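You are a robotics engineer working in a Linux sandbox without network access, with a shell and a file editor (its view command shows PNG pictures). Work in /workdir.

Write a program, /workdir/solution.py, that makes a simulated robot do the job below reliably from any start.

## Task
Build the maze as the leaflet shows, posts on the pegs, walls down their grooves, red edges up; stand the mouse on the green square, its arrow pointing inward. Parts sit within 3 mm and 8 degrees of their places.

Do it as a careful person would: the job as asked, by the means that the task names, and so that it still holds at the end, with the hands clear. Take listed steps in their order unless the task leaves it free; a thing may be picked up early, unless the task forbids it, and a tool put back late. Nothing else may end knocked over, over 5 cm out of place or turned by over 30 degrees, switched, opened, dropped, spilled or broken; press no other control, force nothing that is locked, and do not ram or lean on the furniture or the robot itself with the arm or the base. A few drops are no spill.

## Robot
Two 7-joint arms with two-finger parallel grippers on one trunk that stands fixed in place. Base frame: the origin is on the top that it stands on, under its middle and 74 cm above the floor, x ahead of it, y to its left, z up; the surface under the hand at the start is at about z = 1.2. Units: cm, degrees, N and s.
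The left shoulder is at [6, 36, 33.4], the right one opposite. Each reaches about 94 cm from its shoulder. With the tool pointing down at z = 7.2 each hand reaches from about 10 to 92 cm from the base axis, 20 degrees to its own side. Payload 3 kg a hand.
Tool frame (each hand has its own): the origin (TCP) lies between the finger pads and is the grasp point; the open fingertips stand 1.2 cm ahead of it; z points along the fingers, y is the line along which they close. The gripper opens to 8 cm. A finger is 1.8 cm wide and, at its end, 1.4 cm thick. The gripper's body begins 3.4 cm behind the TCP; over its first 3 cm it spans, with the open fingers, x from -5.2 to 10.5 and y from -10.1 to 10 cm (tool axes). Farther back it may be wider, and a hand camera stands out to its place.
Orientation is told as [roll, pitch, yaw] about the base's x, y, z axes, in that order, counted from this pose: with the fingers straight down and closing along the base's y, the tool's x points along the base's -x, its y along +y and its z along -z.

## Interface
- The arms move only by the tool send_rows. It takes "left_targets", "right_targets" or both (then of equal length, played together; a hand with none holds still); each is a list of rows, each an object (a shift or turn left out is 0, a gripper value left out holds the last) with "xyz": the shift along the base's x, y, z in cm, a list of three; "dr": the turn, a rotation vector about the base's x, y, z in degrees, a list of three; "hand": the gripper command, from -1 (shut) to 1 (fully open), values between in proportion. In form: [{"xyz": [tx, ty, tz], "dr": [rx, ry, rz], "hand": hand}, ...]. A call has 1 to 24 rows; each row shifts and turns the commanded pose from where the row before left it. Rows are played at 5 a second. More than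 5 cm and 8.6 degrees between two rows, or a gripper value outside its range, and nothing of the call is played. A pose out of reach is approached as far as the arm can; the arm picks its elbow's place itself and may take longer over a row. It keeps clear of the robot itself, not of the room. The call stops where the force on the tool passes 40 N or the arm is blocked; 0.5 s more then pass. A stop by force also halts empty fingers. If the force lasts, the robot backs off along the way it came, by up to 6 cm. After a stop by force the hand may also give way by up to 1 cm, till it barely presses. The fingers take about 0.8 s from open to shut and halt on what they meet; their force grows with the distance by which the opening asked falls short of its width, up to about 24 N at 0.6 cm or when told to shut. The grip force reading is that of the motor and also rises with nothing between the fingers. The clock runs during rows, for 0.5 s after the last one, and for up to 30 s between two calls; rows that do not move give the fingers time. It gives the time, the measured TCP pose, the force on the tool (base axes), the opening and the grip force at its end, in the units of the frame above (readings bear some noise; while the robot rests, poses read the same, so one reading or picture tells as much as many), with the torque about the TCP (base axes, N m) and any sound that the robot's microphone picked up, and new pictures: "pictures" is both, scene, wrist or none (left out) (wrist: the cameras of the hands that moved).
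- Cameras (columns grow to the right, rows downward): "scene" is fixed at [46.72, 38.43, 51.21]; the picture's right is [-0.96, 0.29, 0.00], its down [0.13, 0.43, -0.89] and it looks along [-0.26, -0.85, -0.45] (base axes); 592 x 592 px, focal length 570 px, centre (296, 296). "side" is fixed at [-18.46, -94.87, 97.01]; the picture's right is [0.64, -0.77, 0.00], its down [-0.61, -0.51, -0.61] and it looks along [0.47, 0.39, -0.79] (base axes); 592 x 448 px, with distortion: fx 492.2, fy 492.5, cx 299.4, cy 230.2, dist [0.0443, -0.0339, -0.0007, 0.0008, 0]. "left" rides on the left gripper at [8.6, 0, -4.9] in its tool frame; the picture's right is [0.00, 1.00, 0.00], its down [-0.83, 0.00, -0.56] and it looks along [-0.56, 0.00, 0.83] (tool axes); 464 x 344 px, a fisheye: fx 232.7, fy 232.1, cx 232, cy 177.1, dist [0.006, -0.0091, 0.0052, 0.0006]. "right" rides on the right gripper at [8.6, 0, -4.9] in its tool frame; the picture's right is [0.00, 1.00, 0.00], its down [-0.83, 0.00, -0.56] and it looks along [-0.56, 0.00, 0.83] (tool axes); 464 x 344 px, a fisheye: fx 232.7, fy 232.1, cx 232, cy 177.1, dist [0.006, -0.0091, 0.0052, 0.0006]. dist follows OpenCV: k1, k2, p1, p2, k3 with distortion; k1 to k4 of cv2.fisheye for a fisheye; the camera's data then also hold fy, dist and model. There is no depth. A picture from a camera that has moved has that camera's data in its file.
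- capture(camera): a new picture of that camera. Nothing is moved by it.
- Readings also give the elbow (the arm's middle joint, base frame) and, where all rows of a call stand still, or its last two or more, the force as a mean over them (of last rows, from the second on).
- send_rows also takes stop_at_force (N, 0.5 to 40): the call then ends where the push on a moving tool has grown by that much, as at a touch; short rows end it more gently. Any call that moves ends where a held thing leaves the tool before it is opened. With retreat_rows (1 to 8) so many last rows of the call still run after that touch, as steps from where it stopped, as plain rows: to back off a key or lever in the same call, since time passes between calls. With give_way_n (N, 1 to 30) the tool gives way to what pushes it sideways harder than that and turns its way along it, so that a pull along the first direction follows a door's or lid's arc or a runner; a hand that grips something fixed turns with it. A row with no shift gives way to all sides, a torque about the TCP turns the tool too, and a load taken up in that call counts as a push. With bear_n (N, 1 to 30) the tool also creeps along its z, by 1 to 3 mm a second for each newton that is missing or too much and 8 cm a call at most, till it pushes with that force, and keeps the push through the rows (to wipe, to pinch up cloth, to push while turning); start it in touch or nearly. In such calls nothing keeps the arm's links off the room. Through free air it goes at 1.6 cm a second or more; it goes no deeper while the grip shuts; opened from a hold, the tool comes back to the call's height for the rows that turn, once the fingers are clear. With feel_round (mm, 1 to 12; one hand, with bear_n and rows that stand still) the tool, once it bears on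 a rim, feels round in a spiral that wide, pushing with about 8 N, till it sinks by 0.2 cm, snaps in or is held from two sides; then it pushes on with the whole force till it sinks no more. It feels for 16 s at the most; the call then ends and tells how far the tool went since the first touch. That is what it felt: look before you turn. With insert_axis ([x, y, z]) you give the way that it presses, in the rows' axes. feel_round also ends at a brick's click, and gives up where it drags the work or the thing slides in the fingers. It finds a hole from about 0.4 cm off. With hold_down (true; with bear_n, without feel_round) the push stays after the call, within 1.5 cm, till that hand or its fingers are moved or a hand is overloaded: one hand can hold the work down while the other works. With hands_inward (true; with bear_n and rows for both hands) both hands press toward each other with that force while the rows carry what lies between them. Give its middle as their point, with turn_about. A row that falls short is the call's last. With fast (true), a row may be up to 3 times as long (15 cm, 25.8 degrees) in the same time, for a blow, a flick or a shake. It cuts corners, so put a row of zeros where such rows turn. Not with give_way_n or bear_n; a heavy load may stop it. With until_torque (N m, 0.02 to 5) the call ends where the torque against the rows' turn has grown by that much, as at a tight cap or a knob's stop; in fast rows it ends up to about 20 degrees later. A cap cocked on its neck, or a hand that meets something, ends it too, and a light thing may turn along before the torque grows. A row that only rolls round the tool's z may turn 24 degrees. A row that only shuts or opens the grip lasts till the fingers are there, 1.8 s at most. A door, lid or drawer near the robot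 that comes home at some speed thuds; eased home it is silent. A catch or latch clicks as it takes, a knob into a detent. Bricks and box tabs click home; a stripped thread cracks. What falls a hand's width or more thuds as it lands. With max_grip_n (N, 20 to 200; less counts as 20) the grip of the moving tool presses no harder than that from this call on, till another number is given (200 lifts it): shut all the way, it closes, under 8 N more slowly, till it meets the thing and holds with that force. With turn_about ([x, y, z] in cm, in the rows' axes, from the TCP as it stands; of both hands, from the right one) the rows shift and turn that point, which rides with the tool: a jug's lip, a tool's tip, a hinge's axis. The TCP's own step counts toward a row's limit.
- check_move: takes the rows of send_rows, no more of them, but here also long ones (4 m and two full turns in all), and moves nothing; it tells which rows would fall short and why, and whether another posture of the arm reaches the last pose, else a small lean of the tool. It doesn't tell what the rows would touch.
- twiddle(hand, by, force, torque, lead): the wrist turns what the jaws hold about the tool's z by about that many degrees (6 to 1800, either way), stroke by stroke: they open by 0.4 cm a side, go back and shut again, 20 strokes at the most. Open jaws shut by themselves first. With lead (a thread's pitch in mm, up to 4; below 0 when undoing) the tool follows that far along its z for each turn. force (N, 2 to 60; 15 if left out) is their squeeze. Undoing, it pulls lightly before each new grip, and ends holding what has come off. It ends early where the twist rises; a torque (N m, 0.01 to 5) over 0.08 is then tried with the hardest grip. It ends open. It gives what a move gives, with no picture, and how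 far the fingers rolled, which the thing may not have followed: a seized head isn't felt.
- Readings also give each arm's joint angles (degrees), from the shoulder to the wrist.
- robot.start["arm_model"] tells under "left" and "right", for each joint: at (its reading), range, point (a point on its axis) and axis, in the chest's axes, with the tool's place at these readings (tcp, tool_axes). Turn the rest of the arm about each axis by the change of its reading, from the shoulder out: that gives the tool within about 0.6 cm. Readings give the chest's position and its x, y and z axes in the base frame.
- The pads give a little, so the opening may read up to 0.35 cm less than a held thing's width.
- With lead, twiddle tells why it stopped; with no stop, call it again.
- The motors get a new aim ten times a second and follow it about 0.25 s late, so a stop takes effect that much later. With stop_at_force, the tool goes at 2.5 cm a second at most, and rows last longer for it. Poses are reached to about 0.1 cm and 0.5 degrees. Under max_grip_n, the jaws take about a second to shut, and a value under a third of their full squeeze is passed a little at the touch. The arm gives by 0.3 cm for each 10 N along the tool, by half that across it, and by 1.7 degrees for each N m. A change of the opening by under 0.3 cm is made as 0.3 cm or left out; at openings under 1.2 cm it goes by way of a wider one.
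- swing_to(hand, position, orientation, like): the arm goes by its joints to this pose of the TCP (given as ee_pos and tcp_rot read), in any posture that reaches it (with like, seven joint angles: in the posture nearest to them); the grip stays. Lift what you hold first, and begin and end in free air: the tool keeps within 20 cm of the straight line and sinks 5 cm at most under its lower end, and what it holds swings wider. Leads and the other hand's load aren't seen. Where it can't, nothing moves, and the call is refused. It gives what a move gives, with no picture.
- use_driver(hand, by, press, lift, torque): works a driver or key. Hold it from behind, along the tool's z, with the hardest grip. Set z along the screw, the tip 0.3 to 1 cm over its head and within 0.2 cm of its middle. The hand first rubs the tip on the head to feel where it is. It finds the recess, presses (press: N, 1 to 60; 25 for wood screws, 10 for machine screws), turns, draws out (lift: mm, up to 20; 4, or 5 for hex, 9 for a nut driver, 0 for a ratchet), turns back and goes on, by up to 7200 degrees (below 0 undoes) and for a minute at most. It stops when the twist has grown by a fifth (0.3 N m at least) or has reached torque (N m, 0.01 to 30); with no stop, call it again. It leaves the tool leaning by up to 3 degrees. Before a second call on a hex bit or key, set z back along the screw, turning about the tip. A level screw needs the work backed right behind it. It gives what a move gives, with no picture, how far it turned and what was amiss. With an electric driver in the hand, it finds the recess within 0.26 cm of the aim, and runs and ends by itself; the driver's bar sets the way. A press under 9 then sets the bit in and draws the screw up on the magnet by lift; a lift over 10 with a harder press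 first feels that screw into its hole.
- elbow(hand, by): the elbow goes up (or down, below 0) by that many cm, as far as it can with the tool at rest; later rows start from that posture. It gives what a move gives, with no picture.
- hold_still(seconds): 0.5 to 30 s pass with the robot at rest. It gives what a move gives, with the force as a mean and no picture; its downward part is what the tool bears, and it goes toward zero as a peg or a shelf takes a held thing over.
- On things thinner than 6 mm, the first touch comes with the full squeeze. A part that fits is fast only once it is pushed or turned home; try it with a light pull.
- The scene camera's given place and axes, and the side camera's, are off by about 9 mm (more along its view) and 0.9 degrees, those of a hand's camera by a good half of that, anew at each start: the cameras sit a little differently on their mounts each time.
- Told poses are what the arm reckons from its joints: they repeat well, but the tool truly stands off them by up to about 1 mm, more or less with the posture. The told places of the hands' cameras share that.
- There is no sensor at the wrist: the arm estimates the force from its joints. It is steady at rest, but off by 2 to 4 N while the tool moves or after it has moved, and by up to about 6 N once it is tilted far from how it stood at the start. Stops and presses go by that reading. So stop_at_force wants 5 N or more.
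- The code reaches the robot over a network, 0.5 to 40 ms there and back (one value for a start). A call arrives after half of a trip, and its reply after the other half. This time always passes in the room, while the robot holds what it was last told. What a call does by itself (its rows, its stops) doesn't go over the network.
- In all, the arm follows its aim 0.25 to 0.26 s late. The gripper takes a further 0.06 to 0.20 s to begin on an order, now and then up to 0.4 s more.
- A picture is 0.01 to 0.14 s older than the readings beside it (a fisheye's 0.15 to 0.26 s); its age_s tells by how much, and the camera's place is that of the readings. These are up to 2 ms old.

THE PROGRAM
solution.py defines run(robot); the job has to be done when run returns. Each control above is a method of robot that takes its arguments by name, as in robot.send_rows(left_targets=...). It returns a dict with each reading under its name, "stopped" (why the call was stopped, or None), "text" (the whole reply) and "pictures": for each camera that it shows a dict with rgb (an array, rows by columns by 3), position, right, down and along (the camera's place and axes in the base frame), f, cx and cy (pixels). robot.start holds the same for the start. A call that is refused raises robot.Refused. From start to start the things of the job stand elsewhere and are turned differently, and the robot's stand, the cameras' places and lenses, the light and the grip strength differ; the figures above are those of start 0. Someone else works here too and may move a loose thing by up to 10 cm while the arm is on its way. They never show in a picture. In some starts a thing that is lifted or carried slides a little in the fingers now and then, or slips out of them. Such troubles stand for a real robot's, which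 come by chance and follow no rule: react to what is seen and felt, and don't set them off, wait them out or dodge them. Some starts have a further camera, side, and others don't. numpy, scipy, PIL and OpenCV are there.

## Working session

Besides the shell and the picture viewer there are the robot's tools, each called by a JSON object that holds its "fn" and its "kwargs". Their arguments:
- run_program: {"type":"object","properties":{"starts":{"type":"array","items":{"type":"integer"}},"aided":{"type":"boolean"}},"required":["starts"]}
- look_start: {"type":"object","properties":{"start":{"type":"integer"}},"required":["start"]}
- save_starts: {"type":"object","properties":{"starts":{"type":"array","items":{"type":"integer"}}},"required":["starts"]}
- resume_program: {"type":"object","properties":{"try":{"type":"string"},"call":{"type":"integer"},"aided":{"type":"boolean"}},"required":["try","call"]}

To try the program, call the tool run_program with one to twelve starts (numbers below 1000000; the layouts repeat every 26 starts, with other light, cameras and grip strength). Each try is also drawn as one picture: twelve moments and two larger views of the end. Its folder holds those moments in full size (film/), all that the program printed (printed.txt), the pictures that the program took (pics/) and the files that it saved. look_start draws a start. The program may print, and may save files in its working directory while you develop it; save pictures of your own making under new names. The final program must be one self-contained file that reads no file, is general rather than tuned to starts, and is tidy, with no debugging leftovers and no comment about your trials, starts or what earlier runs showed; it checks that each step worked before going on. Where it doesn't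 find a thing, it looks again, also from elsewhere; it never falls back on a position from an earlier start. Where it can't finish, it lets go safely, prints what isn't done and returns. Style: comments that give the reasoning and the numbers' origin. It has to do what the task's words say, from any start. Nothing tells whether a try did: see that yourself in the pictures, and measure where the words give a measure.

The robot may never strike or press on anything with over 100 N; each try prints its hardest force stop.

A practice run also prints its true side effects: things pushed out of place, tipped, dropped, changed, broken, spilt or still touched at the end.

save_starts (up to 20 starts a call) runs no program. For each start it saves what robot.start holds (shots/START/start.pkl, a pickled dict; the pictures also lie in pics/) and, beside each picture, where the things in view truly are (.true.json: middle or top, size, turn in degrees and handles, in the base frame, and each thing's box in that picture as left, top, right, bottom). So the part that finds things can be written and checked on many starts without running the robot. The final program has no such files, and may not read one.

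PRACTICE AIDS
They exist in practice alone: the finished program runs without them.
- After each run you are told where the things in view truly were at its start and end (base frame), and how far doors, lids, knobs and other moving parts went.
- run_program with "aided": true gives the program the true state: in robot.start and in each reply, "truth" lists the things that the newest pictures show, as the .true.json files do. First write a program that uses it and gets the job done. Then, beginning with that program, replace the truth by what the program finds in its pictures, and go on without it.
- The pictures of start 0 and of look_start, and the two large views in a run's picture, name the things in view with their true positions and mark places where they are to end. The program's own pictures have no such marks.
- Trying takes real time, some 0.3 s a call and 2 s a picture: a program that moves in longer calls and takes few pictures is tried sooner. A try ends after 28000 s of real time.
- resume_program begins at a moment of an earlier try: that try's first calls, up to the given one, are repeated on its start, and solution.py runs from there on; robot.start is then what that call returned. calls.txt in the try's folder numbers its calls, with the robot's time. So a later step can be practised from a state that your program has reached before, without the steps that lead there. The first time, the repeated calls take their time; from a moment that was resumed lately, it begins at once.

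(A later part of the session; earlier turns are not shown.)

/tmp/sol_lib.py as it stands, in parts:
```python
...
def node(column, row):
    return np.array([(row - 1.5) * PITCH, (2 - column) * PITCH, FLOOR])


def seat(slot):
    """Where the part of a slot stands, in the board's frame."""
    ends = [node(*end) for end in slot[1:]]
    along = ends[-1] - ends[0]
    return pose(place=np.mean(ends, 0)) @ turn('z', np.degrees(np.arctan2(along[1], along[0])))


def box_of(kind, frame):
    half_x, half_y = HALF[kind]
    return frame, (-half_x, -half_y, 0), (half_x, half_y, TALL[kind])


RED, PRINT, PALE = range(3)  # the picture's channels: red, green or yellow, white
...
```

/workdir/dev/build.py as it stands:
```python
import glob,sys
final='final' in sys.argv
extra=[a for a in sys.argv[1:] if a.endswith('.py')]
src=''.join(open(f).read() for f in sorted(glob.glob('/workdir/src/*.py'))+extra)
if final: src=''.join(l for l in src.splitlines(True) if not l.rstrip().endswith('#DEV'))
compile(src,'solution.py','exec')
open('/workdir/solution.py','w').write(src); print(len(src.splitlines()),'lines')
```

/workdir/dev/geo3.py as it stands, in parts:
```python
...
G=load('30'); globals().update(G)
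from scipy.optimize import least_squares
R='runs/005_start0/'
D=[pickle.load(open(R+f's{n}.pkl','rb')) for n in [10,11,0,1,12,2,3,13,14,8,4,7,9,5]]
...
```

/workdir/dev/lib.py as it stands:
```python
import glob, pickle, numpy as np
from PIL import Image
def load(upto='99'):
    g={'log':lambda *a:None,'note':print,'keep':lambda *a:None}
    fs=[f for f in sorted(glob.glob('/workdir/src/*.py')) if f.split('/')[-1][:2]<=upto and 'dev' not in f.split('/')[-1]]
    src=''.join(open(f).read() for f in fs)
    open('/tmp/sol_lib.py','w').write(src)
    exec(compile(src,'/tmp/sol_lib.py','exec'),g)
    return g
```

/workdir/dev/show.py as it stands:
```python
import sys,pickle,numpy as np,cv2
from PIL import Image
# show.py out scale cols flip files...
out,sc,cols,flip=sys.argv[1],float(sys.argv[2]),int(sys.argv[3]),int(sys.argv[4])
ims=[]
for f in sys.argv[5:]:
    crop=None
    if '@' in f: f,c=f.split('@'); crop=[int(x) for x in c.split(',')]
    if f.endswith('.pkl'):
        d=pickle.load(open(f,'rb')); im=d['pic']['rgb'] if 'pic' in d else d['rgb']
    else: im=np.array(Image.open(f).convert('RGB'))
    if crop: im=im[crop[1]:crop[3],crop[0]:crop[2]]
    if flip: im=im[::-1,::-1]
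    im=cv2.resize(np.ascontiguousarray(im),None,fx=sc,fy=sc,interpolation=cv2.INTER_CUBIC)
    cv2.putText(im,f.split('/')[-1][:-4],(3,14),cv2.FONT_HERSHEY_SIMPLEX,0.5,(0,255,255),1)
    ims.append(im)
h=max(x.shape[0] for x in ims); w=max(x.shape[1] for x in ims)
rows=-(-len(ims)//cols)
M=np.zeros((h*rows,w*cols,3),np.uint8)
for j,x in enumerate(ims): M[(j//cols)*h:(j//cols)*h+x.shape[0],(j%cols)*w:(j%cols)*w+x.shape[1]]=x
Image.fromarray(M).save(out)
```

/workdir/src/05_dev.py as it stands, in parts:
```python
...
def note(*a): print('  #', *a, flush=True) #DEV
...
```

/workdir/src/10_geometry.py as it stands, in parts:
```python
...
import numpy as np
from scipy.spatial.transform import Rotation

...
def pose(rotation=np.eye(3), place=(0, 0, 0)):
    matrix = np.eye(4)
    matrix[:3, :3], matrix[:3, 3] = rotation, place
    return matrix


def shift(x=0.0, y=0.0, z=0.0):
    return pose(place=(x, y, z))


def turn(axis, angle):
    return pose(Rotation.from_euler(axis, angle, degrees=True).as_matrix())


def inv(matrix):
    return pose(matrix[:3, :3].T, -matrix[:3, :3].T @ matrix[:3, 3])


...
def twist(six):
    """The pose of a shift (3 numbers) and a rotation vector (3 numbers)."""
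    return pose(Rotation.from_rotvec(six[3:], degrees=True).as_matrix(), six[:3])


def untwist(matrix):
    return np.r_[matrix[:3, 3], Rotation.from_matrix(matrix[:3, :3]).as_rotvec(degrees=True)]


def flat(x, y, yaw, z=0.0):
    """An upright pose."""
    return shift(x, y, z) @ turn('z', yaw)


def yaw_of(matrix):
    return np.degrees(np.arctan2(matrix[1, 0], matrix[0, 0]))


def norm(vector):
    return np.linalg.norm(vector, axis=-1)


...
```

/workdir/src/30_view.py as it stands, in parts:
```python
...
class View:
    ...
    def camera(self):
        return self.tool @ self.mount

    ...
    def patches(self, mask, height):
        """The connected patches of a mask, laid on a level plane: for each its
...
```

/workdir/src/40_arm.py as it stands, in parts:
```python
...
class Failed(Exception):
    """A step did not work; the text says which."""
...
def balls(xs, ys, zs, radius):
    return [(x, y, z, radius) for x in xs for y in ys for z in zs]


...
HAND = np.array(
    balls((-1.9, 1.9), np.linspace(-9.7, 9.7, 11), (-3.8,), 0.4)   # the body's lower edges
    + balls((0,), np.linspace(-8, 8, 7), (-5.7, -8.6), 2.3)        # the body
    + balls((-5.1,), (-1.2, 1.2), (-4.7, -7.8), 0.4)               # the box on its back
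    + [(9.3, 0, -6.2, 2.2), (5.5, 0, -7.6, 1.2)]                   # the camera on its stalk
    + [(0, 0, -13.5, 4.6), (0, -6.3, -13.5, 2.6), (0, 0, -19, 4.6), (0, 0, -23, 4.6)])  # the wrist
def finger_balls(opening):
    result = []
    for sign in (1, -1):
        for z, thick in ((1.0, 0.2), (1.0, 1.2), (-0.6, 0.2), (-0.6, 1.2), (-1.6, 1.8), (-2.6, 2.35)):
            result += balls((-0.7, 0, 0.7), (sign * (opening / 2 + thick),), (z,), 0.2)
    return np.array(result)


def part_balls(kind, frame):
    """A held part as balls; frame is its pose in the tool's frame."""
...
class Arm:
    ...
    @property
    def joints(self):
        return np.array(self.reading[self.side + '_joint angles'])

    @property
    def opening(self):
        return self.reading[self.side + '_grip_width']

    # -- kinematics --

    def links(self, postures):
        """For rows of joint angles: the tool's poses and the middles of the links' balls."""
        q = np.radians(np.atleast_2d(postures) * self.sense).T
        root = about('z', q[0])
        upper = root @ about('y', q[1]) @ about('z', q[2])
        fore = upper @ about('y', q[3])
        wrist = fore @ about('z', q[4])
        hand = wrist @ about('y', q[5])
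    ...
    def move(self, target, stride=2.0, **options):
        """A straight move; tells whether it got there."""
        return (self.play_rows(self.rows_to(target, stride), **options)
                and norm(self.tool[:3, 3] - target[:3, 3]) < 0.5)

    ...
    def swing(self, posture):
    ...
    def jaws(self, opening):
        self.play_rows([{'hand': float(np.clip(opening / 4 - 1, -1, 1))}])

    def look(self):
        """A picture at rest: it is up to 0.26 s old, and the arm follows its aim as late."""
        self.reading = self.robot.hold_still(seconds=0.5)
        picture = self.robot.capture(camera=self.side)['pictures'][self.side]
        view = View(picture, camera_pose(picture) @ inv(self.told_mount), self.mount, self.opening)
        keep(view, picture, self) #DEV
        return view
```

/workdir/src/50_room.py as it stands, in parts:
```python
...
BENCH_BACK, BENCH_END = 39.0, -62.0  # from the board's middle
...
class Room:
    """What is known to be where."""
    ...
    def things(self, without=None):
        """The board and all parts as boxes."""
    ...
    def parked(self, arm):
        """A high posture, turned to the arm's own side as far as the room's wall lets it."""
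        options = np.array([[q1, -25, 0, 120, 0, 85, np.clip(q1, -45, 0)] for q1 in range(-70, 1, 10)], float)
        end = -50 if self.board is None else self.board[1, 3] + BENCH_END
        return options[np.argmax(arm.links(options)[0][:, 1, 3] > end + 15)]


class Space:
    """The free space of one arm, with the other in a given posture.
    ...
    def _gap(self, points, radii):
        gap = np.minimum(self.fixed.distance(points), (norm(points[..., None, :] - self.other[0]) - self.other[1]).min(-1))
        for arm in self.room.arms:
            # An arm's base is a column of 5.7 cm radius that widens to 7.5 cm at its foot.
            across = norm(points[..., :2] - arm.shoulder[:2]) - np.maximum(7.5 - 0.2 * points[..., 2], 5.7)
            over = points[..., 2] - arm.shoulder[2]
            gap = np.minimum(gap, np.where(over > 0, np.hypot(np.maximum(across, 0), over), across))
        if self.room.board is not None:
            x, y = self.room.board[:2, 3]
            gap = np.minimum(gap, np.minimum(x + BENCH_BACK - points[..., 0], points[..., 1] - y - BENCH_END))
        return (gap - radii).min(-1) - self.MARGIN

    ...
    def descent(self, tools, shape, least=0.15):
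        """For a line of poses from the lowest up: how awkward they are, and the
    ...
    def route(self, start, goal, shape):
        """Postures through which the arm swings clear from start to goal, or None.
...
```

```bash
cd /workdir && cat > src/60_sight.py <<'E'


# ---------------------------------------------------------------------------
# Finding things in a picture
# ---------------------------------------------------------------------------

RED_LEVEL = 40  # the caps reach 65 to 160 in the tint channel, wood stays under 15
LEVEL = np.array([1, 1, 0.01, 0.01, 0.01, 10])  # how a part that stands on the table may lie off a guess


def find_board(view):
    """The board's pose, guessed from its two printed squares and fitted by its edges; or None."""
    (red, green, blue), hue = view.rgb.astype(float).transpose(2, 0, 1), view.channels[RED]
    yellow = (hue < -15) & (green < red) & (blue < 0.35 * green)
    masks = (hue < -40) & (green > 1.2 * red), cv2.dilate(yellow.astype(np.uint8), np.ones((3, 3))) > 0
    starts, goals = ([frame[:3, 3] + FLOOR * Z for frame, length, width in view.patches(mask, FLOOR)
                      if SQUARE < width and length < 3 * SQUARE] for mask in masks)
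    eye, across = view.camera[:3, 3], node(*CHEQUERED_CELL) - node(*GREEN_CELL)
    for start, goal in itertools.product(starts, goals):
        # The known distance of the squares makes up for the camera's uncertain height.
        scale = norm(across) / norm(goal - start)
        if abs(scale - 1) < 0.15:
            yaw = np.degrees(np.arctan2(*(goal - start)[1::-1]) - np.arctan2(*across[1::-1]))
            guess = pose(place=eye + ((start + goal) / 2 - eye) * scale - FLOOR * Z) @ turn('z', yaw)
            board, share = fit(view, BOARD_EDGES, guess, [1, 1, 1, 1.5, 1.5, 2], (6, 4, 3, 2, 2), rim_boxes(guess))
            note('board share', share, untwist(board).round(2)) #DEV
            if share > 0.55:
                return board
    return None


def rim_boxes(board):
    return [box_of(slot[0], board @ seat(slot)) for slot in RIM]


def fit_standing(view, kind, guess, blockers=()):
    """The pose of a post or wall that stands near guess, and the share of its edges that agree."""
    edges = np.concatenate([CAP_EDGES[kind], BODY_EDGES[kind]])
    size = view.focal[0] / norm(guess[:3, 3] - view.camera[:3, 3])  # pixels to the cm
    frame, _ = fit(view, CAP_EDGES[kind], guess, LEVEL, (max(2, 0.35 * size), 2), blockers)
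    return fit(view, edges, frame, LEVEL * [0.1, 0.1, 10, 1, 1, 0.5], (2, 2), blockers)


def find_standing(view, wanted):
    """The posts and walls that stand on the table at places that are wanted, as (kind, pose, share)."""
    for frame, length, width in view.patches(view.channels[RED] > RED_LEVEL, HEIGHT):
        kind = 'wall' if 6.5 < length < 10 and width < 2.2 else 'post' if 1.0 < width and length < 2.8 else None
        if kind and wanted(frame):
            # A post is too small for its patch to tell its turn.
            fits = [fit_standing(view, kind, frame @ turn('z', yaw)) for yaw in ((0, 30, 60) if kind == 'post' else (0,))]
            yield kind, *max(fits, key=lambda result: result[1])
E
cat > src/70_builder.py <<'E'


# ---------------------------------------------------------------------------
# Getting to know the bench
# ---------------------------------------------------------------------------

LOOK_DOWN = pose(np.array([Y, X, -Z]).T)  # a camera that looks straight down, as it does from an unturned hand


class Surveyor:
    """Moves the arms about and keeps the room's picture up to date."""

    def __init__(self, robot):
        self.arms = [Arm(robot, 'right'), Arm(robot, 'left')]
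        self.room = Room(self.arms)
        self.sightings = []  # (arm, its tool's pose, the board's pose in its camera's frame)

    def other(self, arm):
        return self.arms[arm is self.arms[0]]

    def space(self, arm, without=None):
        """The arm's free space once the other arm is parked."""
        return Space(self.room, arm, self.room.parked(self.other(arm)), without)

    def travel(self, arm, postures):
        """Swings to the nearest of these postures that there is a way to."""
        space = Space(self.room, arm, self.other(arm).joints)
        for goal in sorted(postures, key=lambda goal: norm(goal - arm.joints))[::4][:4]:
            way = space.route(arm.joints, goal, arm.shape())
            if way:
                for posture in way:
                    arm.swing(posture)
                return
        raise Failed(f'no clear way for the {arm.side} arm')

    def park(self, arm):
        if np.abs(arm.joints - self.room.parked(arm)).max() > 10:
            self.travel(arm, [self.room.parked(arm)])

    def go(self, arm, postures):
        self.park(self.other(arm))
        self.travel(arm, postures)

    def outlooks(self, arm, point, distance):
        """The ways to look down at a point, as (cost, the tool's pose, postures), best first."""
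        space, found = self.space(arm), []
        for heading, lean in itertools.product(range(0, 360, 30), (0, 17, 34)):
            tool = flat(*point[:2], heading) @ turn('y', -lean) @ shift(z=distance) @ LOOK_DOWN @ inv(arm.mount)
            cost, postures = space.descent([tool], arm.shape(), least=5)
            if cost < np.inf:
                found.append((cost + lean / 30 + norm(postures - arm.joints).min() / 100, tool, postures))
        return sorted(found, key=lambda option: option[0])

    def look_from(self, arm, postures):
        if arm.held is None and arm.opening > 4:
            arm.jaws(2)  # open fingers hide more
        self.go(arm, postures)
        return arm.look()

    # -- the board and the cameras --

    def locate_board(self):
        """Looks along the bench, which lies about 36 cm ahead, till the board shows."""
        for arm in self.arms:
            arm.move(shift(z=max(38 - arm.tool[2, 3], 0)) @ arm.tool, 4)
        right, left = self.arms
        for arm, y in ((right, -25), (right, -45), (right, 0), (left, 25), (left, 0)):
            for _, _, postures in self.outlooks(arm, (36, y), 48)[:1]:
                view = self.look_from(arm, postures)
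                self.room.board = find_board(view)
                if self.room.board is not None:
                    self.record(arm, view, self.room.board)
                    return arm, view
        raise Failed('the board is not to be seen')

    def record(self, arm, view, board):
        """Takes in a sighting of the board and works out anew where the board is and how the cameras sit."""
        self.sightings.append((arm, view.tool, inv(view.camera) @ board))
        guess = self.room.board

        def unpack(x):
            return (flat(guess[0, 3] + x[0], guess[1, 3] + x[1], yaw_of(guess) + x[2]),
                    {each: each.told_mount @ twist(six) for each, six in zip(self.arms, x[3:].reshape(2, 6))})

        def misses(x):
            # Told poses agree to about 0.04 cm and 0.1 degrees; a mount is off by about 0.6 cm and 0.6 degrees.
            found, mounts = unpack(x)
            return np.concatenate([untwist(inv(found) @ tool @ mounts[each] @ seen) / np.repeat([0.04, 0.1], 3)
                                   for each, tool, seen in self.sightings] + [x[3:] / 0.6])

        start = np.concatenate([np.zeros(3)] + [untwist(inv(each.told_mount) @ each.mount) for each in self.arms])
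        result = least_squares(misses, start, loss='soft_l1', f_scale=2)
        self.room.board, mounts = unpack(result.x)
        note('adjust', untwist(self.room.board).round(3), result.x[3:].round(3), result.fun[-18:-12].round(1)) #DEV
        for each in self.arms:
            each.mount = mounts[each]
        view.mount = arm.mount

    def calibrated(self, arm):
        return sum(each is arm for each, _, _ in self.sightings) >= 3

    def calibrate(self, arm):
        """Three sightings of the board with the hand turned well apart fix a camera's mount."""
        views, tried = [], [tool for each, tool, _ in self.sightings if each is arm]
        while not self.calibrated(arm):
            middle = self.room.board[:2, 3]
            nearer = (arm.shoulder[:2] - middle) * max(1 - 65 / norm(arm.shoulder[:2] - middle), 0)
            options = [(tool, postures) for _, tool, postures in self.outlooks(arm, middle + nearer, 30)
                       if all(norm(untwist(inv(old) @ tool)[3:]) > 55 for old in tried)]
            if not options:
                raise Failed(f'the {arm.side} camera cannot be calibrated')
            tried.append(options[0][0])
            view = self.look_from(arm, options[0][1])
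            board = self.sight_board(view)
            if board is None:
                board = find_board(view)
            if board is not None:
                self.record(arm, view, board)
                views.append(view)
        return views

    def sight_board(self, view, blockers=()):
        """The board's pose as this picture shows it, or None."""
        board, share = fit(view, BOARD_EDGES, self.room.board, [0.3] * 6, (6, 4, 3, 2, 2), self.room.things()[1:] + list(blockers))
        note('sight board', round(share, 2), untwist(inv(self.room.board) @ board).round(3)) #DEV
        return board if share > 0.55 else None
E
python - <<'E'
s=open('/workdir/src/10_geometry.py').read()
s=s.replace("from scipy.spatial.transform import Rotation","from scipy.optimize import least_squares\nfrom scipy.spatial.transform import Rotation")
open('/workdir/src/10_geometry.py','w').write(s)
s=open('/workdir/src/40_arm.py').read()
s=s.replace('''    # -- kinematics --
''','''    def shape(self):
        """The hand, its fingers and what they hold, as balls."""
        return np.vstack([HAND, finger_balls(self.opening)] + ([part_balls(*self.held)] if self.held else []))

    # -- kinematics --
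''')
open('/workdir/src/40_arm.py','w').write(s)
s=open('/workdir/src/50_room.py').read()
s=s.replace('''        if self.room.board is not None:
            x, y = self.room.board[:2, 3]
            gap = np.minimum(gap, np.minimum(x + BENCH_BACK - points[..., 0], points[..., 1] - y - BENCH_END))
''','''        if self.room.board is not None:
            x, y = self.room.board[:2, 3]
            gap = np.minimum(gap, np.minimum(x + BENCH_BACK - points[..., 0], points[..., 1] - y - BENCH_END))
''')
open('/workdir/src/50_room.py','w').write(s)
E
cat > dev/x1.py <<'E'


def run(robot):
    s = Surveyor(robot)
    arm, view = s.locate_board()
    s.calibrate(arm)
    b = s.room.board
    for dy in (-33, 33):
        v = s.look_from(arm, s.outlooks(arm, (b[0,3], b[1,3]+dy), 42)[0][2])
        for k, f, q in find_standing(v, lambda f: abs(f[1,3]-b[1,3])>21 or abs(f[0,3]-b[0,3])>16):
            print(k, f[:3,3].round(2), round(yaw_of(f),1), round(q,2))
        r,g,bl = v.rgb.astype(float).transpose(2,0,1)
        for f,L,W in v.patches((bl>1.6*r)&(bl>r+15),0.8):
            print('blue', f[:3,3].round(2), L, W)
            if L>3.5 and abs(f[1,3]-b[1,3])>21: mouse=f
    tried=[]
    for _,tool,Q in s.outlooks(arm, mouse[:2,3], 20):
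        if len(tried)<3 and all(norm(untwist(inv(o)@tool)[3:])>70 for o in tried):
            tried.append(tool); s.look_from(arm,Q)
    s.calibrate(s.arms[1])
E
python dev/build.py dev/x1.py
```

```text
938 lines
```

{"fn": "run_program", "kwargs": {"starts": [4,6,21]}}

```text
start 4: the program crashed; ended at 25 s after 20 calls; force stops 0; side effects: none; picture: runs/007_start4/film.png
truly, at the start (base frame, cm): maze post middle [26.9, -58.7, 1.8], turned -43.0 degrees; maze post middle [24.6, 12.3, 1.8], turned 84.0 degrees; maze post middle [36.4, -62.6, 1.8], turned 163.0 degrees; maze post middle [15.6, 24.4, 1.8], turned 121.0 degrees; maze post middle [29.5, -54.2, 1.8], turned -23.0 degrees; maze post middle [21.1, 23.0, 1.8], turned -140.0 degrees; maze wall middle [16.7, -11.8, 1.8], turned -177.0 degrees; maze wall middle [41.0, -45.6, 1.8], turned -167.0 degrees; maze wall middle [38.2, 9.9, 1.8], turned -151.0 degrees; maze wall middle [43.4, -55.6, 1.8], turned -121.0 degrees; maze wall middle [34.5, 22.1, 1.8], turned -142.0 degrees; maze wall middle [26.6, -50.5, 1.8], turned -173.0 degrees; maze wall middle [47.1, 18.4, 1.8], turned -87.0 degrees; maze wall middle [48.8, -66.2, 1.8], turned -170.0 degrees; maze wall middle [14.7, 1.8, 1.8], turned -85.0 degrees; robot mouse middle [57.9, -44.4, 1.1], turned 101.0 degrees
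truly, at the end (base frame, cm): maze post middle [26.9, -58.7, 1.8], turned -43.0 degrees; maze post middle [24.6, 12.3, 1.8], turned 84.0 degrees; maze post middle [36.4, -62.6, 1.8], turned 163.0 degrees; maze post middle [15.6, 24.4, 1.8], turned 121.0 degrees; maze post middle [29.5, -54.2, 1.8], turned -23.0 degrees; maze post middle [21.1, 23.0, 1.8], turned -140.0 degrees; maze wall middle [16.7, -11.8, 1.8], turned -177.0 degrees; maze wall middle [41.0, -45.6, 1.8], turned -167.0 degrees; maze wall middle [38.2, 9.9, 1.8], turned -151.0 degrees; maze wall middle [43.4, -55.6, 1.8], turned -121.0 degrees; maze wall middle [34.5, 22.1, 1.8], turned -142.0 degrees; maze wall middle [26.6, -50.5, 1.8], turned -173.0 degrees; maze wall middle [47.1, 18.4, 1.8], turned -87.0 degrees; maze wall middle [48.8, -66.2, 1.8], turned -170.0 degrees; maze wall middle [14.7, 1.8, 1.8], turned -85.0 degrees; robot mouse middle [57.9, -44.4, 1.1], turned 101.0 degrees
6.54  -18.687   0.      0.      0.     -0.264] [-0.    -0.     0.023 -0.08   0.058  0.     0.     0.     0.     0.
  0.     0.   ] [ 0.  0.  0. -0.  0.  0.]
    13.7 r swing [-1. -0.  1.  0.  0. -0.  0.] [36.56, -14.28, 21.18] [0.2, 34.5, 90.3] F[0.6, -1.4, 1.1] w2.05 g0.0 j[13, -5, 33, 142, -22, 69, -32]  
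  # view v002 cpu 1
  # sight board 0.97 [ 0.001  0.214  0.003  0.014 -0.065  0.022]
  # adjust [ 36.361 -18.567   0.      0.      0.     -0.245] [ 0.164 -0.09   0.026 -0.073  0.092 -0.008  0.     0.     0.     0.
  0.     0.   ] [ 0.   0.   0.   0.1 -0.3  0.1]
    17.1 r swing [-5.  0.  5. -0.  0.  0. -1.] [40.14, -21.01, 21.24] [-0.4, 34.2, -30.5] F[-1.6, 1.4, 2.0] w2.05 g0.1 j[-3, -5, 16, 142, 25, 71, 29]  
  # view v003 cpu 1
  # sight board 0.97 [ 0.043  0.144  0.     0.132 -0.09   0.089]
  # adjust [ 36.425 -18.524   0.      0.      0.     -0.046] [ 0.126 -0.029  0.026 -0.081  0.071 -0.178  0.     0.     0.     0.
  0.     0.   ] [ 0.3  0.6  0.   1.1 -0.9  0.6]
    20.1 r swing [ 1. -0. -1.  0. -0. -0.  0.] [36.2, -56.01, 33.17] [-0.1, 34.3, -90.1] F[0.0, 2.4, 0.7] w2.05 g0.0 j[-35, -18, -10, 137, 21, 86, 40]  
  # view v004 cpu 1
wall [ 4.099e+01 -4.546e+01 -1.000e-02] 12.5 0.74
wall [ 2.654e+01 -5.034e+01 -2.000e-02] 6.8 0.72
wall [ 4.343e+01 -5.549e+01  1.000e-02] 59.2 0.93
post [ 2.952e+01 -5.402e+01  1.000e-02] -114.1 0.8
post [ 26.87 -58.49  -0.  ] 132.3 0.64
post [ 3.631e+01 -6.244e+01  1.000e-02] 163.9 0.78
blue [ 56.73 -44.63   0.  ] 3.4576752185821533 3.3214805126190186
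    23.5 r swing [ 2. -0. -2. -0.  0.  0. -0.] [40.0, 12.2, 33.18] [-0.2, 34.3, -30.3] F[0.1, 1.1, 1.9] w2.05 g0.1 j[14, 14, 34, 105, 27, 73, 68]  
  # view v005 cpu 1
post [15.61 24.59  0.  ] 30.8 0.48
post [21.11 23.07  0.  ] 129.2 0.48
wall [14.59  1.94 -0.  ] 94.7 0.71
post [24.61 12.42  0.  ] 83.9 0.5
wall [ 3.449e+01  2.214e+01 -1.000e-02] 38.1 0.77
wall [ 1.662e+01 -1.167e+01 -1.000e-02] 2.6 0.77
wall [3.820e+01 1.003e+01 1.000e-02] 29.5 0.8
wall [ 4.708e+01  1.853e+01 -1.000e-02] 93.3 0.92
Traceback (most recent call last):
  File "solution.py", line 935, in run
    for _,tool,Q in s.outlooks(arm, mouse[:2,3], 20):
                                    ^^^^^
UnboundLocalError: cannot access local variable 'mouse' where it is not associated with a value

start 6: the program crashed; ended at 22 s after 19 calls; force stops 0; side effects: none; picture: runs/007_start6/film.png
truly, at the start (base frame, cm): maze post middle [38.5, -30.8, 1.8], turned -105.0 degrees; maze post middle [13.5, 10.3, 1.8], turned -35.0 degrees; maze post middle [31.7, -47.6, 1.8], turned 44.0 degrees; maze post middle [16.0, -0.4, 1.8], turned -158.0 degrees; maze post middle [13.5, -20.3, 1.8], turned 107.0 degrees; maze post middle [9.6, 24.1, 1.8], turned -96.0 degrees; maze wall middle [25.8, 33.2, 1.8], turned -106.0 degrees; maze wall middle [52.8, -35.4, 1.8], turned 23.0 degrees; maze wall middle [7.3, 15.3, 1.8], turned -169.0 degrees; maze wall middle [25.1, -26.5, 1.8], turned -100.0 degrees; maze wall middle [42.6, 38.8, 1.8], turned 23.0 degrees; maze wall middle [9.7, -12.0, 1.8], turned 126.0 degrees; maze wall middle [55.9, 31.5, 1.8], turned -142.0 degrees; maze wall middle [25.1, -35.9, 1.8], turned -40.0 degrees; maze wall middle [33.1, 32.0, 1.8], turned 153.0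 degrees; robot mouse middle [45.0, -24.8, 1.1], turned -82.0 degrees
truly, at the end (base frame, cm): maze post middle [38.5, -30.8, 1.8], turned -105.0 degrees; maze post middle [13.5, 10.3, 1.8], turned -35.0 degrees; maze post middle [31.7, -47.6, 1.8], turned 44.0 degrees; maze post middle [16.0, -0.4, 1.8], turned -158.0 degrees; maze post middle [13.5, -20.3, 1.8], turned 107.0 degrees; maze post middle [9.6, 24.1, 1.8], turned -96.0 degrees; maze wall middle [25.8, 33.2, 1.8], turned -106.0 degrees; maze wall middle [52.8, -35.4, 1.8], turned 23.0 degrees; maze wall middle [7.3, 15.3, 1.8], turned -169.0 degrees; maze wall middle [25.1, -26.5, 1.8], turned -100.0 degrees; maze wall middle [42.6, 38.8, 1.8], turned 23.0 degrees; maze wall middle [9.7, -12.0, 1.8], turned 126.0 degrees; maze wall middle [55.9, 31.5, 1.8], turned -142.0 degrees; maze wall middle [25.1, -35.9, 1.8], turned -40.0 degrees; maze wall middle [33.1, 32.0, 1.8], turned 153.0 degrees; robot mouse middle [45.0, -24.8, 1.1], turned -82.0 degrees
.1 j[9, -13, 4, 122, 8, 104, 12]  
  # view v001 cpu 0
  # board share 0.9516129032258065 [35.83  0.97  0.64 -0.04  0.17  0.26]
  # adjust [35.964  0.995  0.     0.     0.     0.265] [-0.002 -0.002  0.656 -0.167  0.033 -0.     0.     0.     0.     0.
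  0.     0.   ] [ 0.  -0.   0.1 -0.1  0.  -0. ]
    11.3 r swing [-0. -0. -0.  0.  0. -0. -0.] [38.1, 4.78, 21.9] [-0.2, 34.4, 60.0] F[-0.6, -1.0, 0.9] w1.98 g0.0 j[35, 25, 21, 102, -11, 90, 0]  
  # view v002 cpu 1
  # sight board 0.97 [ 0.7   -0.041 -0.082  0.12   0.203  0.046]
  # adjust [ 3.638e+01  1.443e+00  0.000e+00  0.000e+00  0.000e+00 -2.000e-03] [ 0.56   0.278  0.585 -0.17  -0.106  0.289  0.     0.     0.     0.
  0.     0.   ] [ 0.1  0.  -0.3  0.5  0.8  0.2]
    14.2 r swing [-1.  0.  1.  0. -1. -0.  0.] [34.79, 5.18, 21.88] [0.3, 34.3, 120.5] F[-1.5, -2.8, 0.0] w1.98 g0.1 j[37, 13, 28, 120, -35, 74, -36]  
  # view v003 cpu 1
  # sight board 0.98 [ 0.094 -0.021  0.028 -0.     0.059 -0.005]
  # adjust [36.416  1.475  0.     0.     0.     0.04 ] [ 0.571  0.344  0.595 -0.16  -0.103  0.246  0.     0.     0.     0.
  0.     0.   ] [ 0.4 -0.2  0.5 -0.1  0.6 -0. ]
    17.3 r swing [ 0.  0. -1. -0.  0.  0.  0.] [38.85, -28.34, 33.84] [-0.1, 34.2, 60.6] F[-2.4, -0.6, 0.4] w1.98 g0.1 j[20, -20, 4, 138, -18, 90, -32]  
  # view v004 cpu 1
wall [ 2.517e+01 -3.595e+01 -1.000e-02] 140.6 0.74
wall [ 2.516e+01 -2.650e+01 -1.000e-02] 80.3 0.74
post [ 13.52 -20.25   0.  ] 16.9 0.48
wall [  9.65 -11.94   0.  ] 125.6 0.63
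wall [ 52.9  -35.33  -0.  ] 23.8 0.94
post [13.36 10.35  0.  ] -156.3 0.48
blue [ 46.3  -24.86   0.  ] 3.326663017272949 2.0521130561828613
    21.2 r swing [ 0. -0. -0.  0.  0. -0.  0.] [32.71, 32.97, 33.81] [0.2, 34.3, -149.6] F[0.3, -0.9, -0.5] w1.98 g0.1 j[49, 25, 28, 94, -49, 46, -109]  
  # view v005 cpu 1
wall [55.99 31.66  0.  ] 39.0 0.97
wall [42.58 39.   -0.  ] 23.3 0.66
wall [3.313e+01 3.221e+01 1.000e-02] 152.3 0.64
wall [25.8 33.4 -0. ] 74.3 0.77
post [13.6 10.5  0. ] 49.5 0.0
post [ 9.96 16.01  0.  ] 41.8 0.18
Traceback (most recent call last):
  File "solution.py", line 935, in run
    for _,tool,Q in s.outlooks(arm, mouse[:2,3], 20):
                                    ^^^^^
UnboundLocalError: cannot access local variable 'mouse' where it is not associated with a value

start 21: the program crashed; ended at 5 s after 4 calls; force stops 1, the hardest at 40 N; side effects: none; picture: runs/007_start21/film.png
truly, at the start (base frame, cm): maze post middle [23.2, -80.8, 1.8], turned 0.0 degrees; maze post middle [32.4, -20.4, 1.8], turned -19.0 degrees; maze post middle [22.5, -74.8, 1.8], turned 48.0 degrees; maze post middle [45.6, -9.3, 1.8], turned -161.0 degrees; maze post middle [6.3, -61.0, 1.8], turned -112.0 degrees; maze post middle [22.5, -16.2, 1.8], turned 68.0 degrees; maze wall middle [7.4, -10.4, 1.8], turned 83.0 degrees; maze wall middle [33.6, -72.9, 1.8], turned -164.0 degrees; maze wall middle [42.6, -25.6, 1.8], turned 3.0 degrees; maze wall middle [40.1, -84.3, 1.8], turned 114.0 degrees; maze wall middle [60.0, -17.3, 1.8], turned -144.0 degrees; maze wall middle [53.9, -73.1, 1.8], turned -162.0 degrees; maze wall middle [17.4, -20.6, 1.8], turned -73.0 degrees; maze wall middle [53.8, -81.2, 1.8], turned -37.0 degrees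; maze wall middle [35.4, -15.3, 1.8], turned 4.0 degrees; robot mouse middle [7.9, -73.1, 1.1], turned -42.0 degrees
truly, at the end (base frame, cm): maze post middle [23.2, -80.8, 1.8], turned 0.0 degrees; maze post middle [32.4, -20.4, 1.8], turned -19.0 degrees; maze post middle [22.5, -74.8, 1.8], turned 48.0 degrees; maze post middle [45.6, -9.3, 1.8], turned -161.0 degrees; maze post middle [6.3, -61.0, 1.8], turned -112.0 degrees; maze post middle [22.5, -16.2, 1.8], turned 68.0 degrees; maze wall middle [7.4, -10.4, 1.8], turned 83.0 degrees; maze wall middle [33.6, -72.9, 1.8], turned -164.0 degrees; maze wall middle [42.6, -25.6, 1.8], turned 3.0 degrees; maze wall middle [40.1, -84.3, 1.8], turned 114.0 degrees; maze wall middle [60.0, -17.3, 1.8], turned -144.0 degrees; maze wall middle [53.9, -73.1, 1.8], turned -162.0 degrees; maze wall middle [17.4, -20.6, 1.8], turned -73.0 degrees; maze wall middle [53.8, -81.2, 1.8], turned -37.0 degrees; maze wall middle [35.4, -15.3, 1.8], turned 4.0 degrees; robot mouse middle [7.9, -73.1, 1.1], turned -42.0 degrees
    1.4 r rows [6.84, -77.97, 38.02] [0.0, 0.0, 0.1] F[1.4, 1.1, 0.7] w8.0 g0.1 j[-88, -24, -1, 136, 0, 68, -89]  
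    2.5 l rows [62.47, -8.41, 38.0] [0.0, -0.1, 0.0] F[-0.4, 1.7, -0.6] w8.0 g0.1 j[40, 32, -3, 65, 1, 82, 38]  
    4.0 r rows [6.85, -77.96, 37.96] [0.0, 0.0, 0.1] F[1.6, 1.2, 1.2] w2.04 g0.2 j[-88, -24, -1, 137, 0, 68, -88]  
    5.4 l swing [-36. -18.   1.  18.  -1.   1. -26.] [69.66, 13.52, 42.12] [-0.3, 0.1, 3.8] F[-2.3, 0.4, -0.2] w8.0 g0.0 j[21, 22, -3, 75, 1, 83, 23] stopped (left hand): the force on the tool passed its limit at 40 N (the readings are from after the stop); the commanded pose is now the measured one 
Traceback (most recent call last):
  File "solution.py", line 923, in run
    arm, view = s.locate_board()
                ~~~~~~~~~~~~~~^^
  File "solution.py", line 861, in locate_board
    view = self.look_from(arm, postures)
  File "solution.py", line 849, in look_from
    self.go(arm, postures)
    ~~~~~~~^^^^^^^^^^^^^^^
  File "solution.py", line 833, in go
    self.park(self.other(arm))
    ~~~~~~~~~^^^^^^^^^^^^^^^^^
  File "solution.py", line 830, in park
    self.travel(arm, [self.room.parked(arm)])
    ~~~~~~~~~~~^^^^^^^^^^^^^^^^^^^^^^^^^^^^^^
  File "solution.py", line 824, in travel
    arm.swing(posture)
    ~~~~~~~~~^^^^^^^^^
  File "solution.py", line 561, in swing
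    raise Failed(f'the {self.side} arm was stopped in a swing: {self.reading["stopped"]}')
<run_path>.Failed: the left arm was stopped in a swing: stopped (left hand): the force on the tool passed its limit at 40 N (the readings are from after the stop); the commanded pose is now the measured one
```

View /workdir/runs/007_start21/film.png

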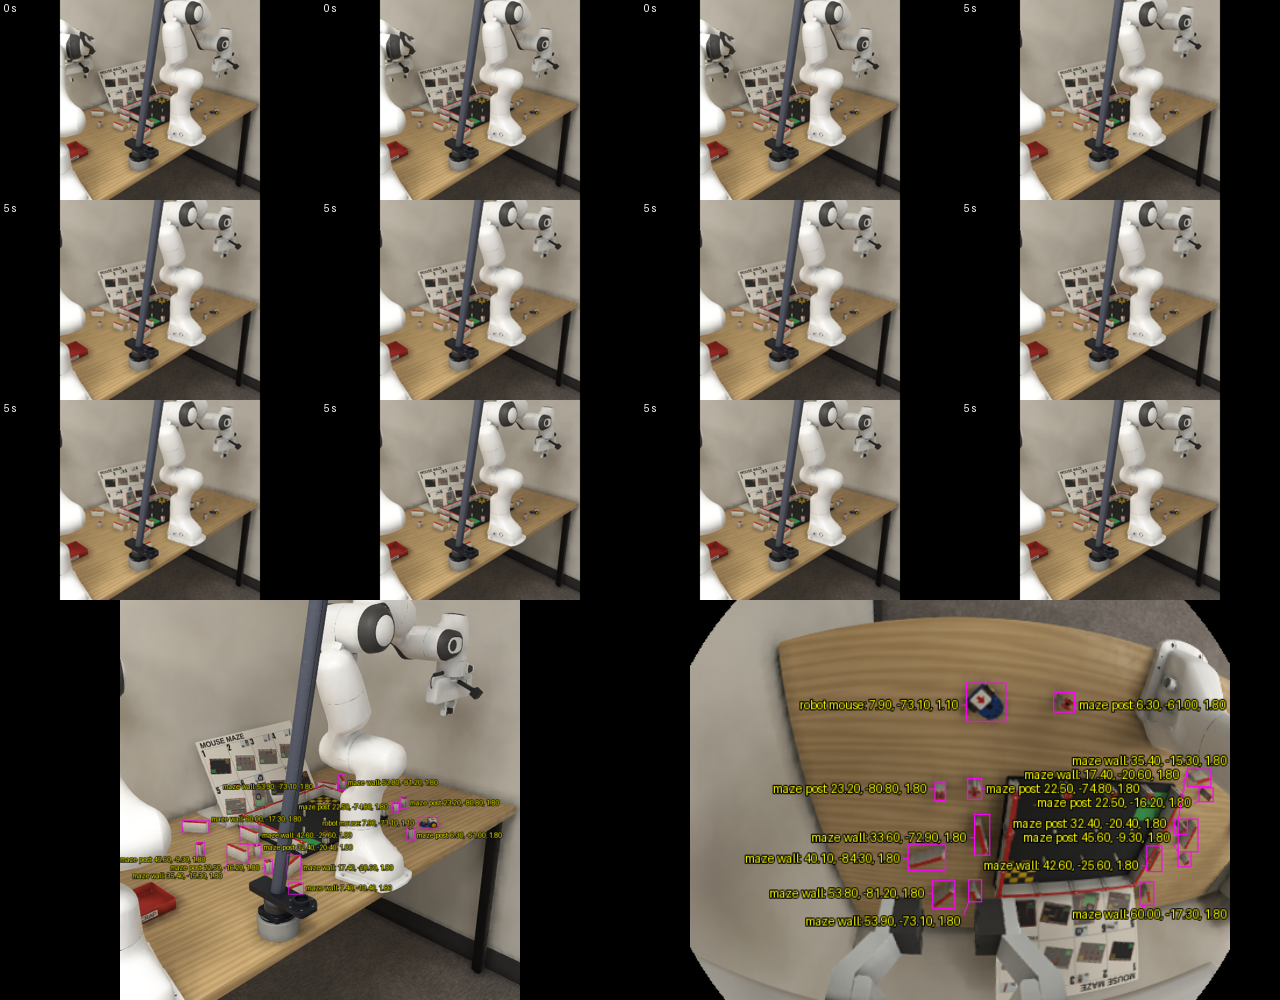

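```bash
cd /workdir && python dev/show.py view/a.png 1.3 3 0 runs/007_start4/v00{1,4,5}.pkl runs/007_start6/v00{1,4,5}.pkl
```

```text
(no output)
```

View /workdir/view/a.png

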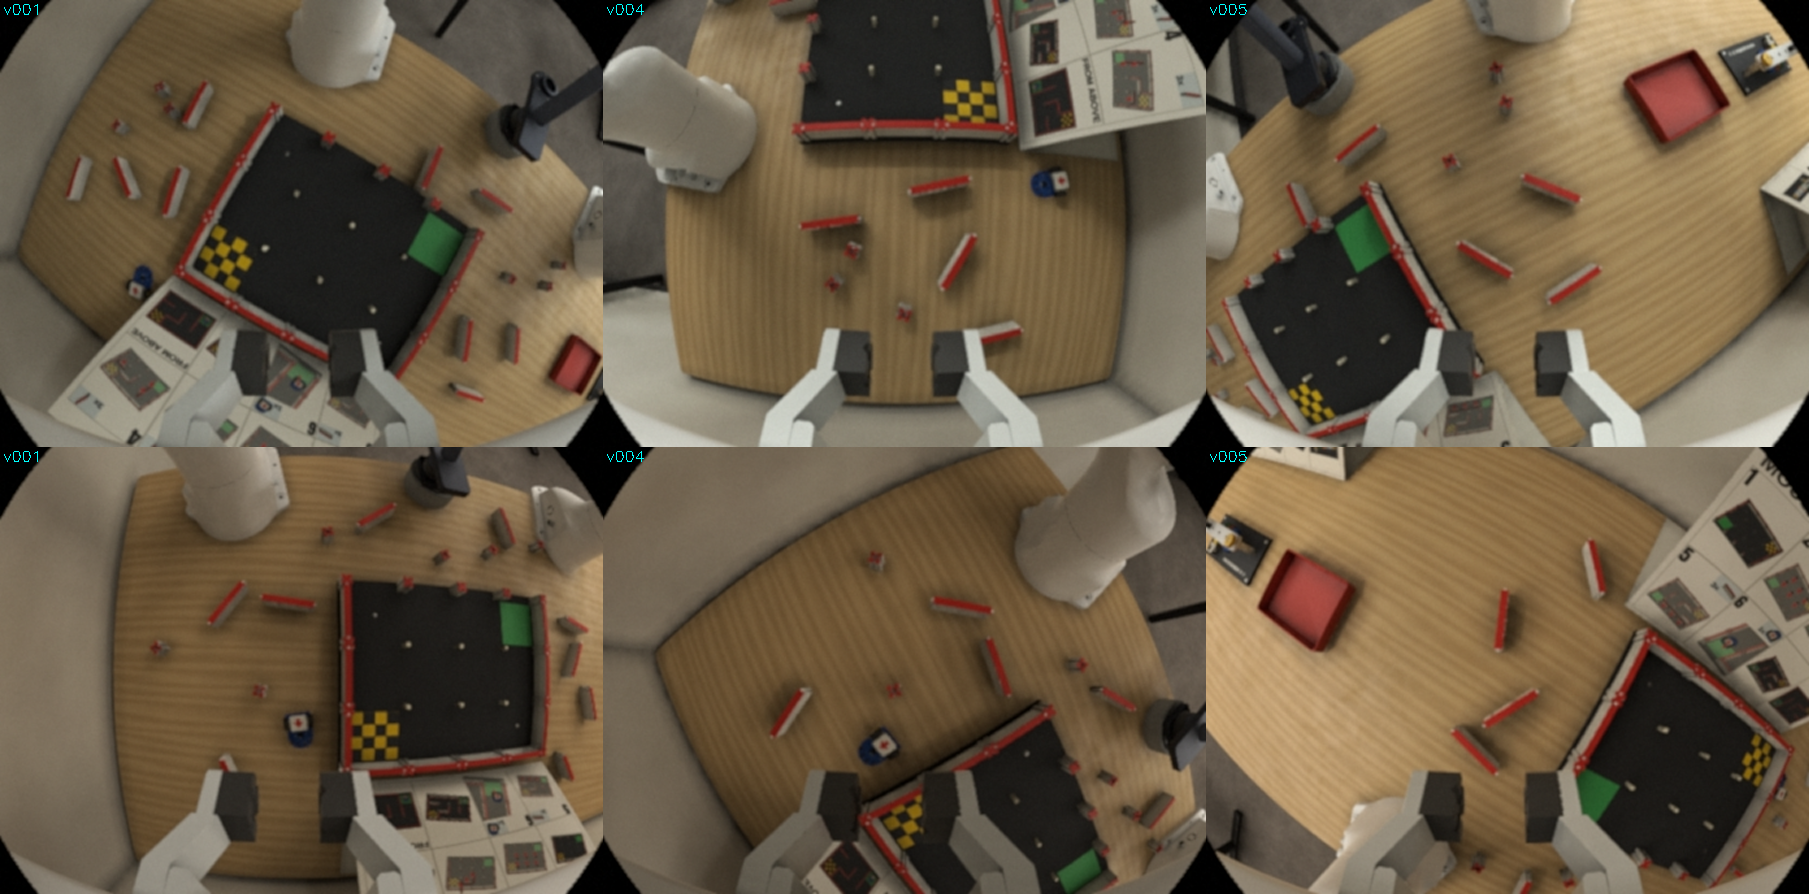

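```bash
cd /workdir && cat >> dev/lib.py <<'E'
def getview(G,f):
    d=pickle.load(open(f,'rb')); v=G['View'](d['pic'],d['tool'],d['mount'],d['opening']); v.d=d; return v
E
cat > dev/t5.py <<'E'
import sys; sys.path.insert(0,'dev')
from lib import *
G=load('60'); globals().update(G)
ims=[]
for f in ['runs/007_start4/v004.pkl','runs/007_start6/v004.pkl','runs/007_start6/v001.pkl','runs/007_start6/v005.pkl']:
    v=getview(G,f); t=cv2.GaussianBlur(v.channels[RED],(0,0),0.8)
    im=np.zeros(t.shape+(3,),np.uint8); im[:]=v.rgb//2
    for lv,c in ((8,(0,0,255)),(14,(0,255,0)),(22,(255,255,0)),(40,(255,0,0))): im[t>lv]=c
    ims.append(cv2.resize(im,None,fx=2,fy=2,interpolation=cv2.INTER_NEAREST))
Image.fromarray(np.vstack([np.hstack(ims[:2]),np.hstack(ims[2:])])).save('view/a.png')
E
python dev/t5.py
```

```text
(no output)
```

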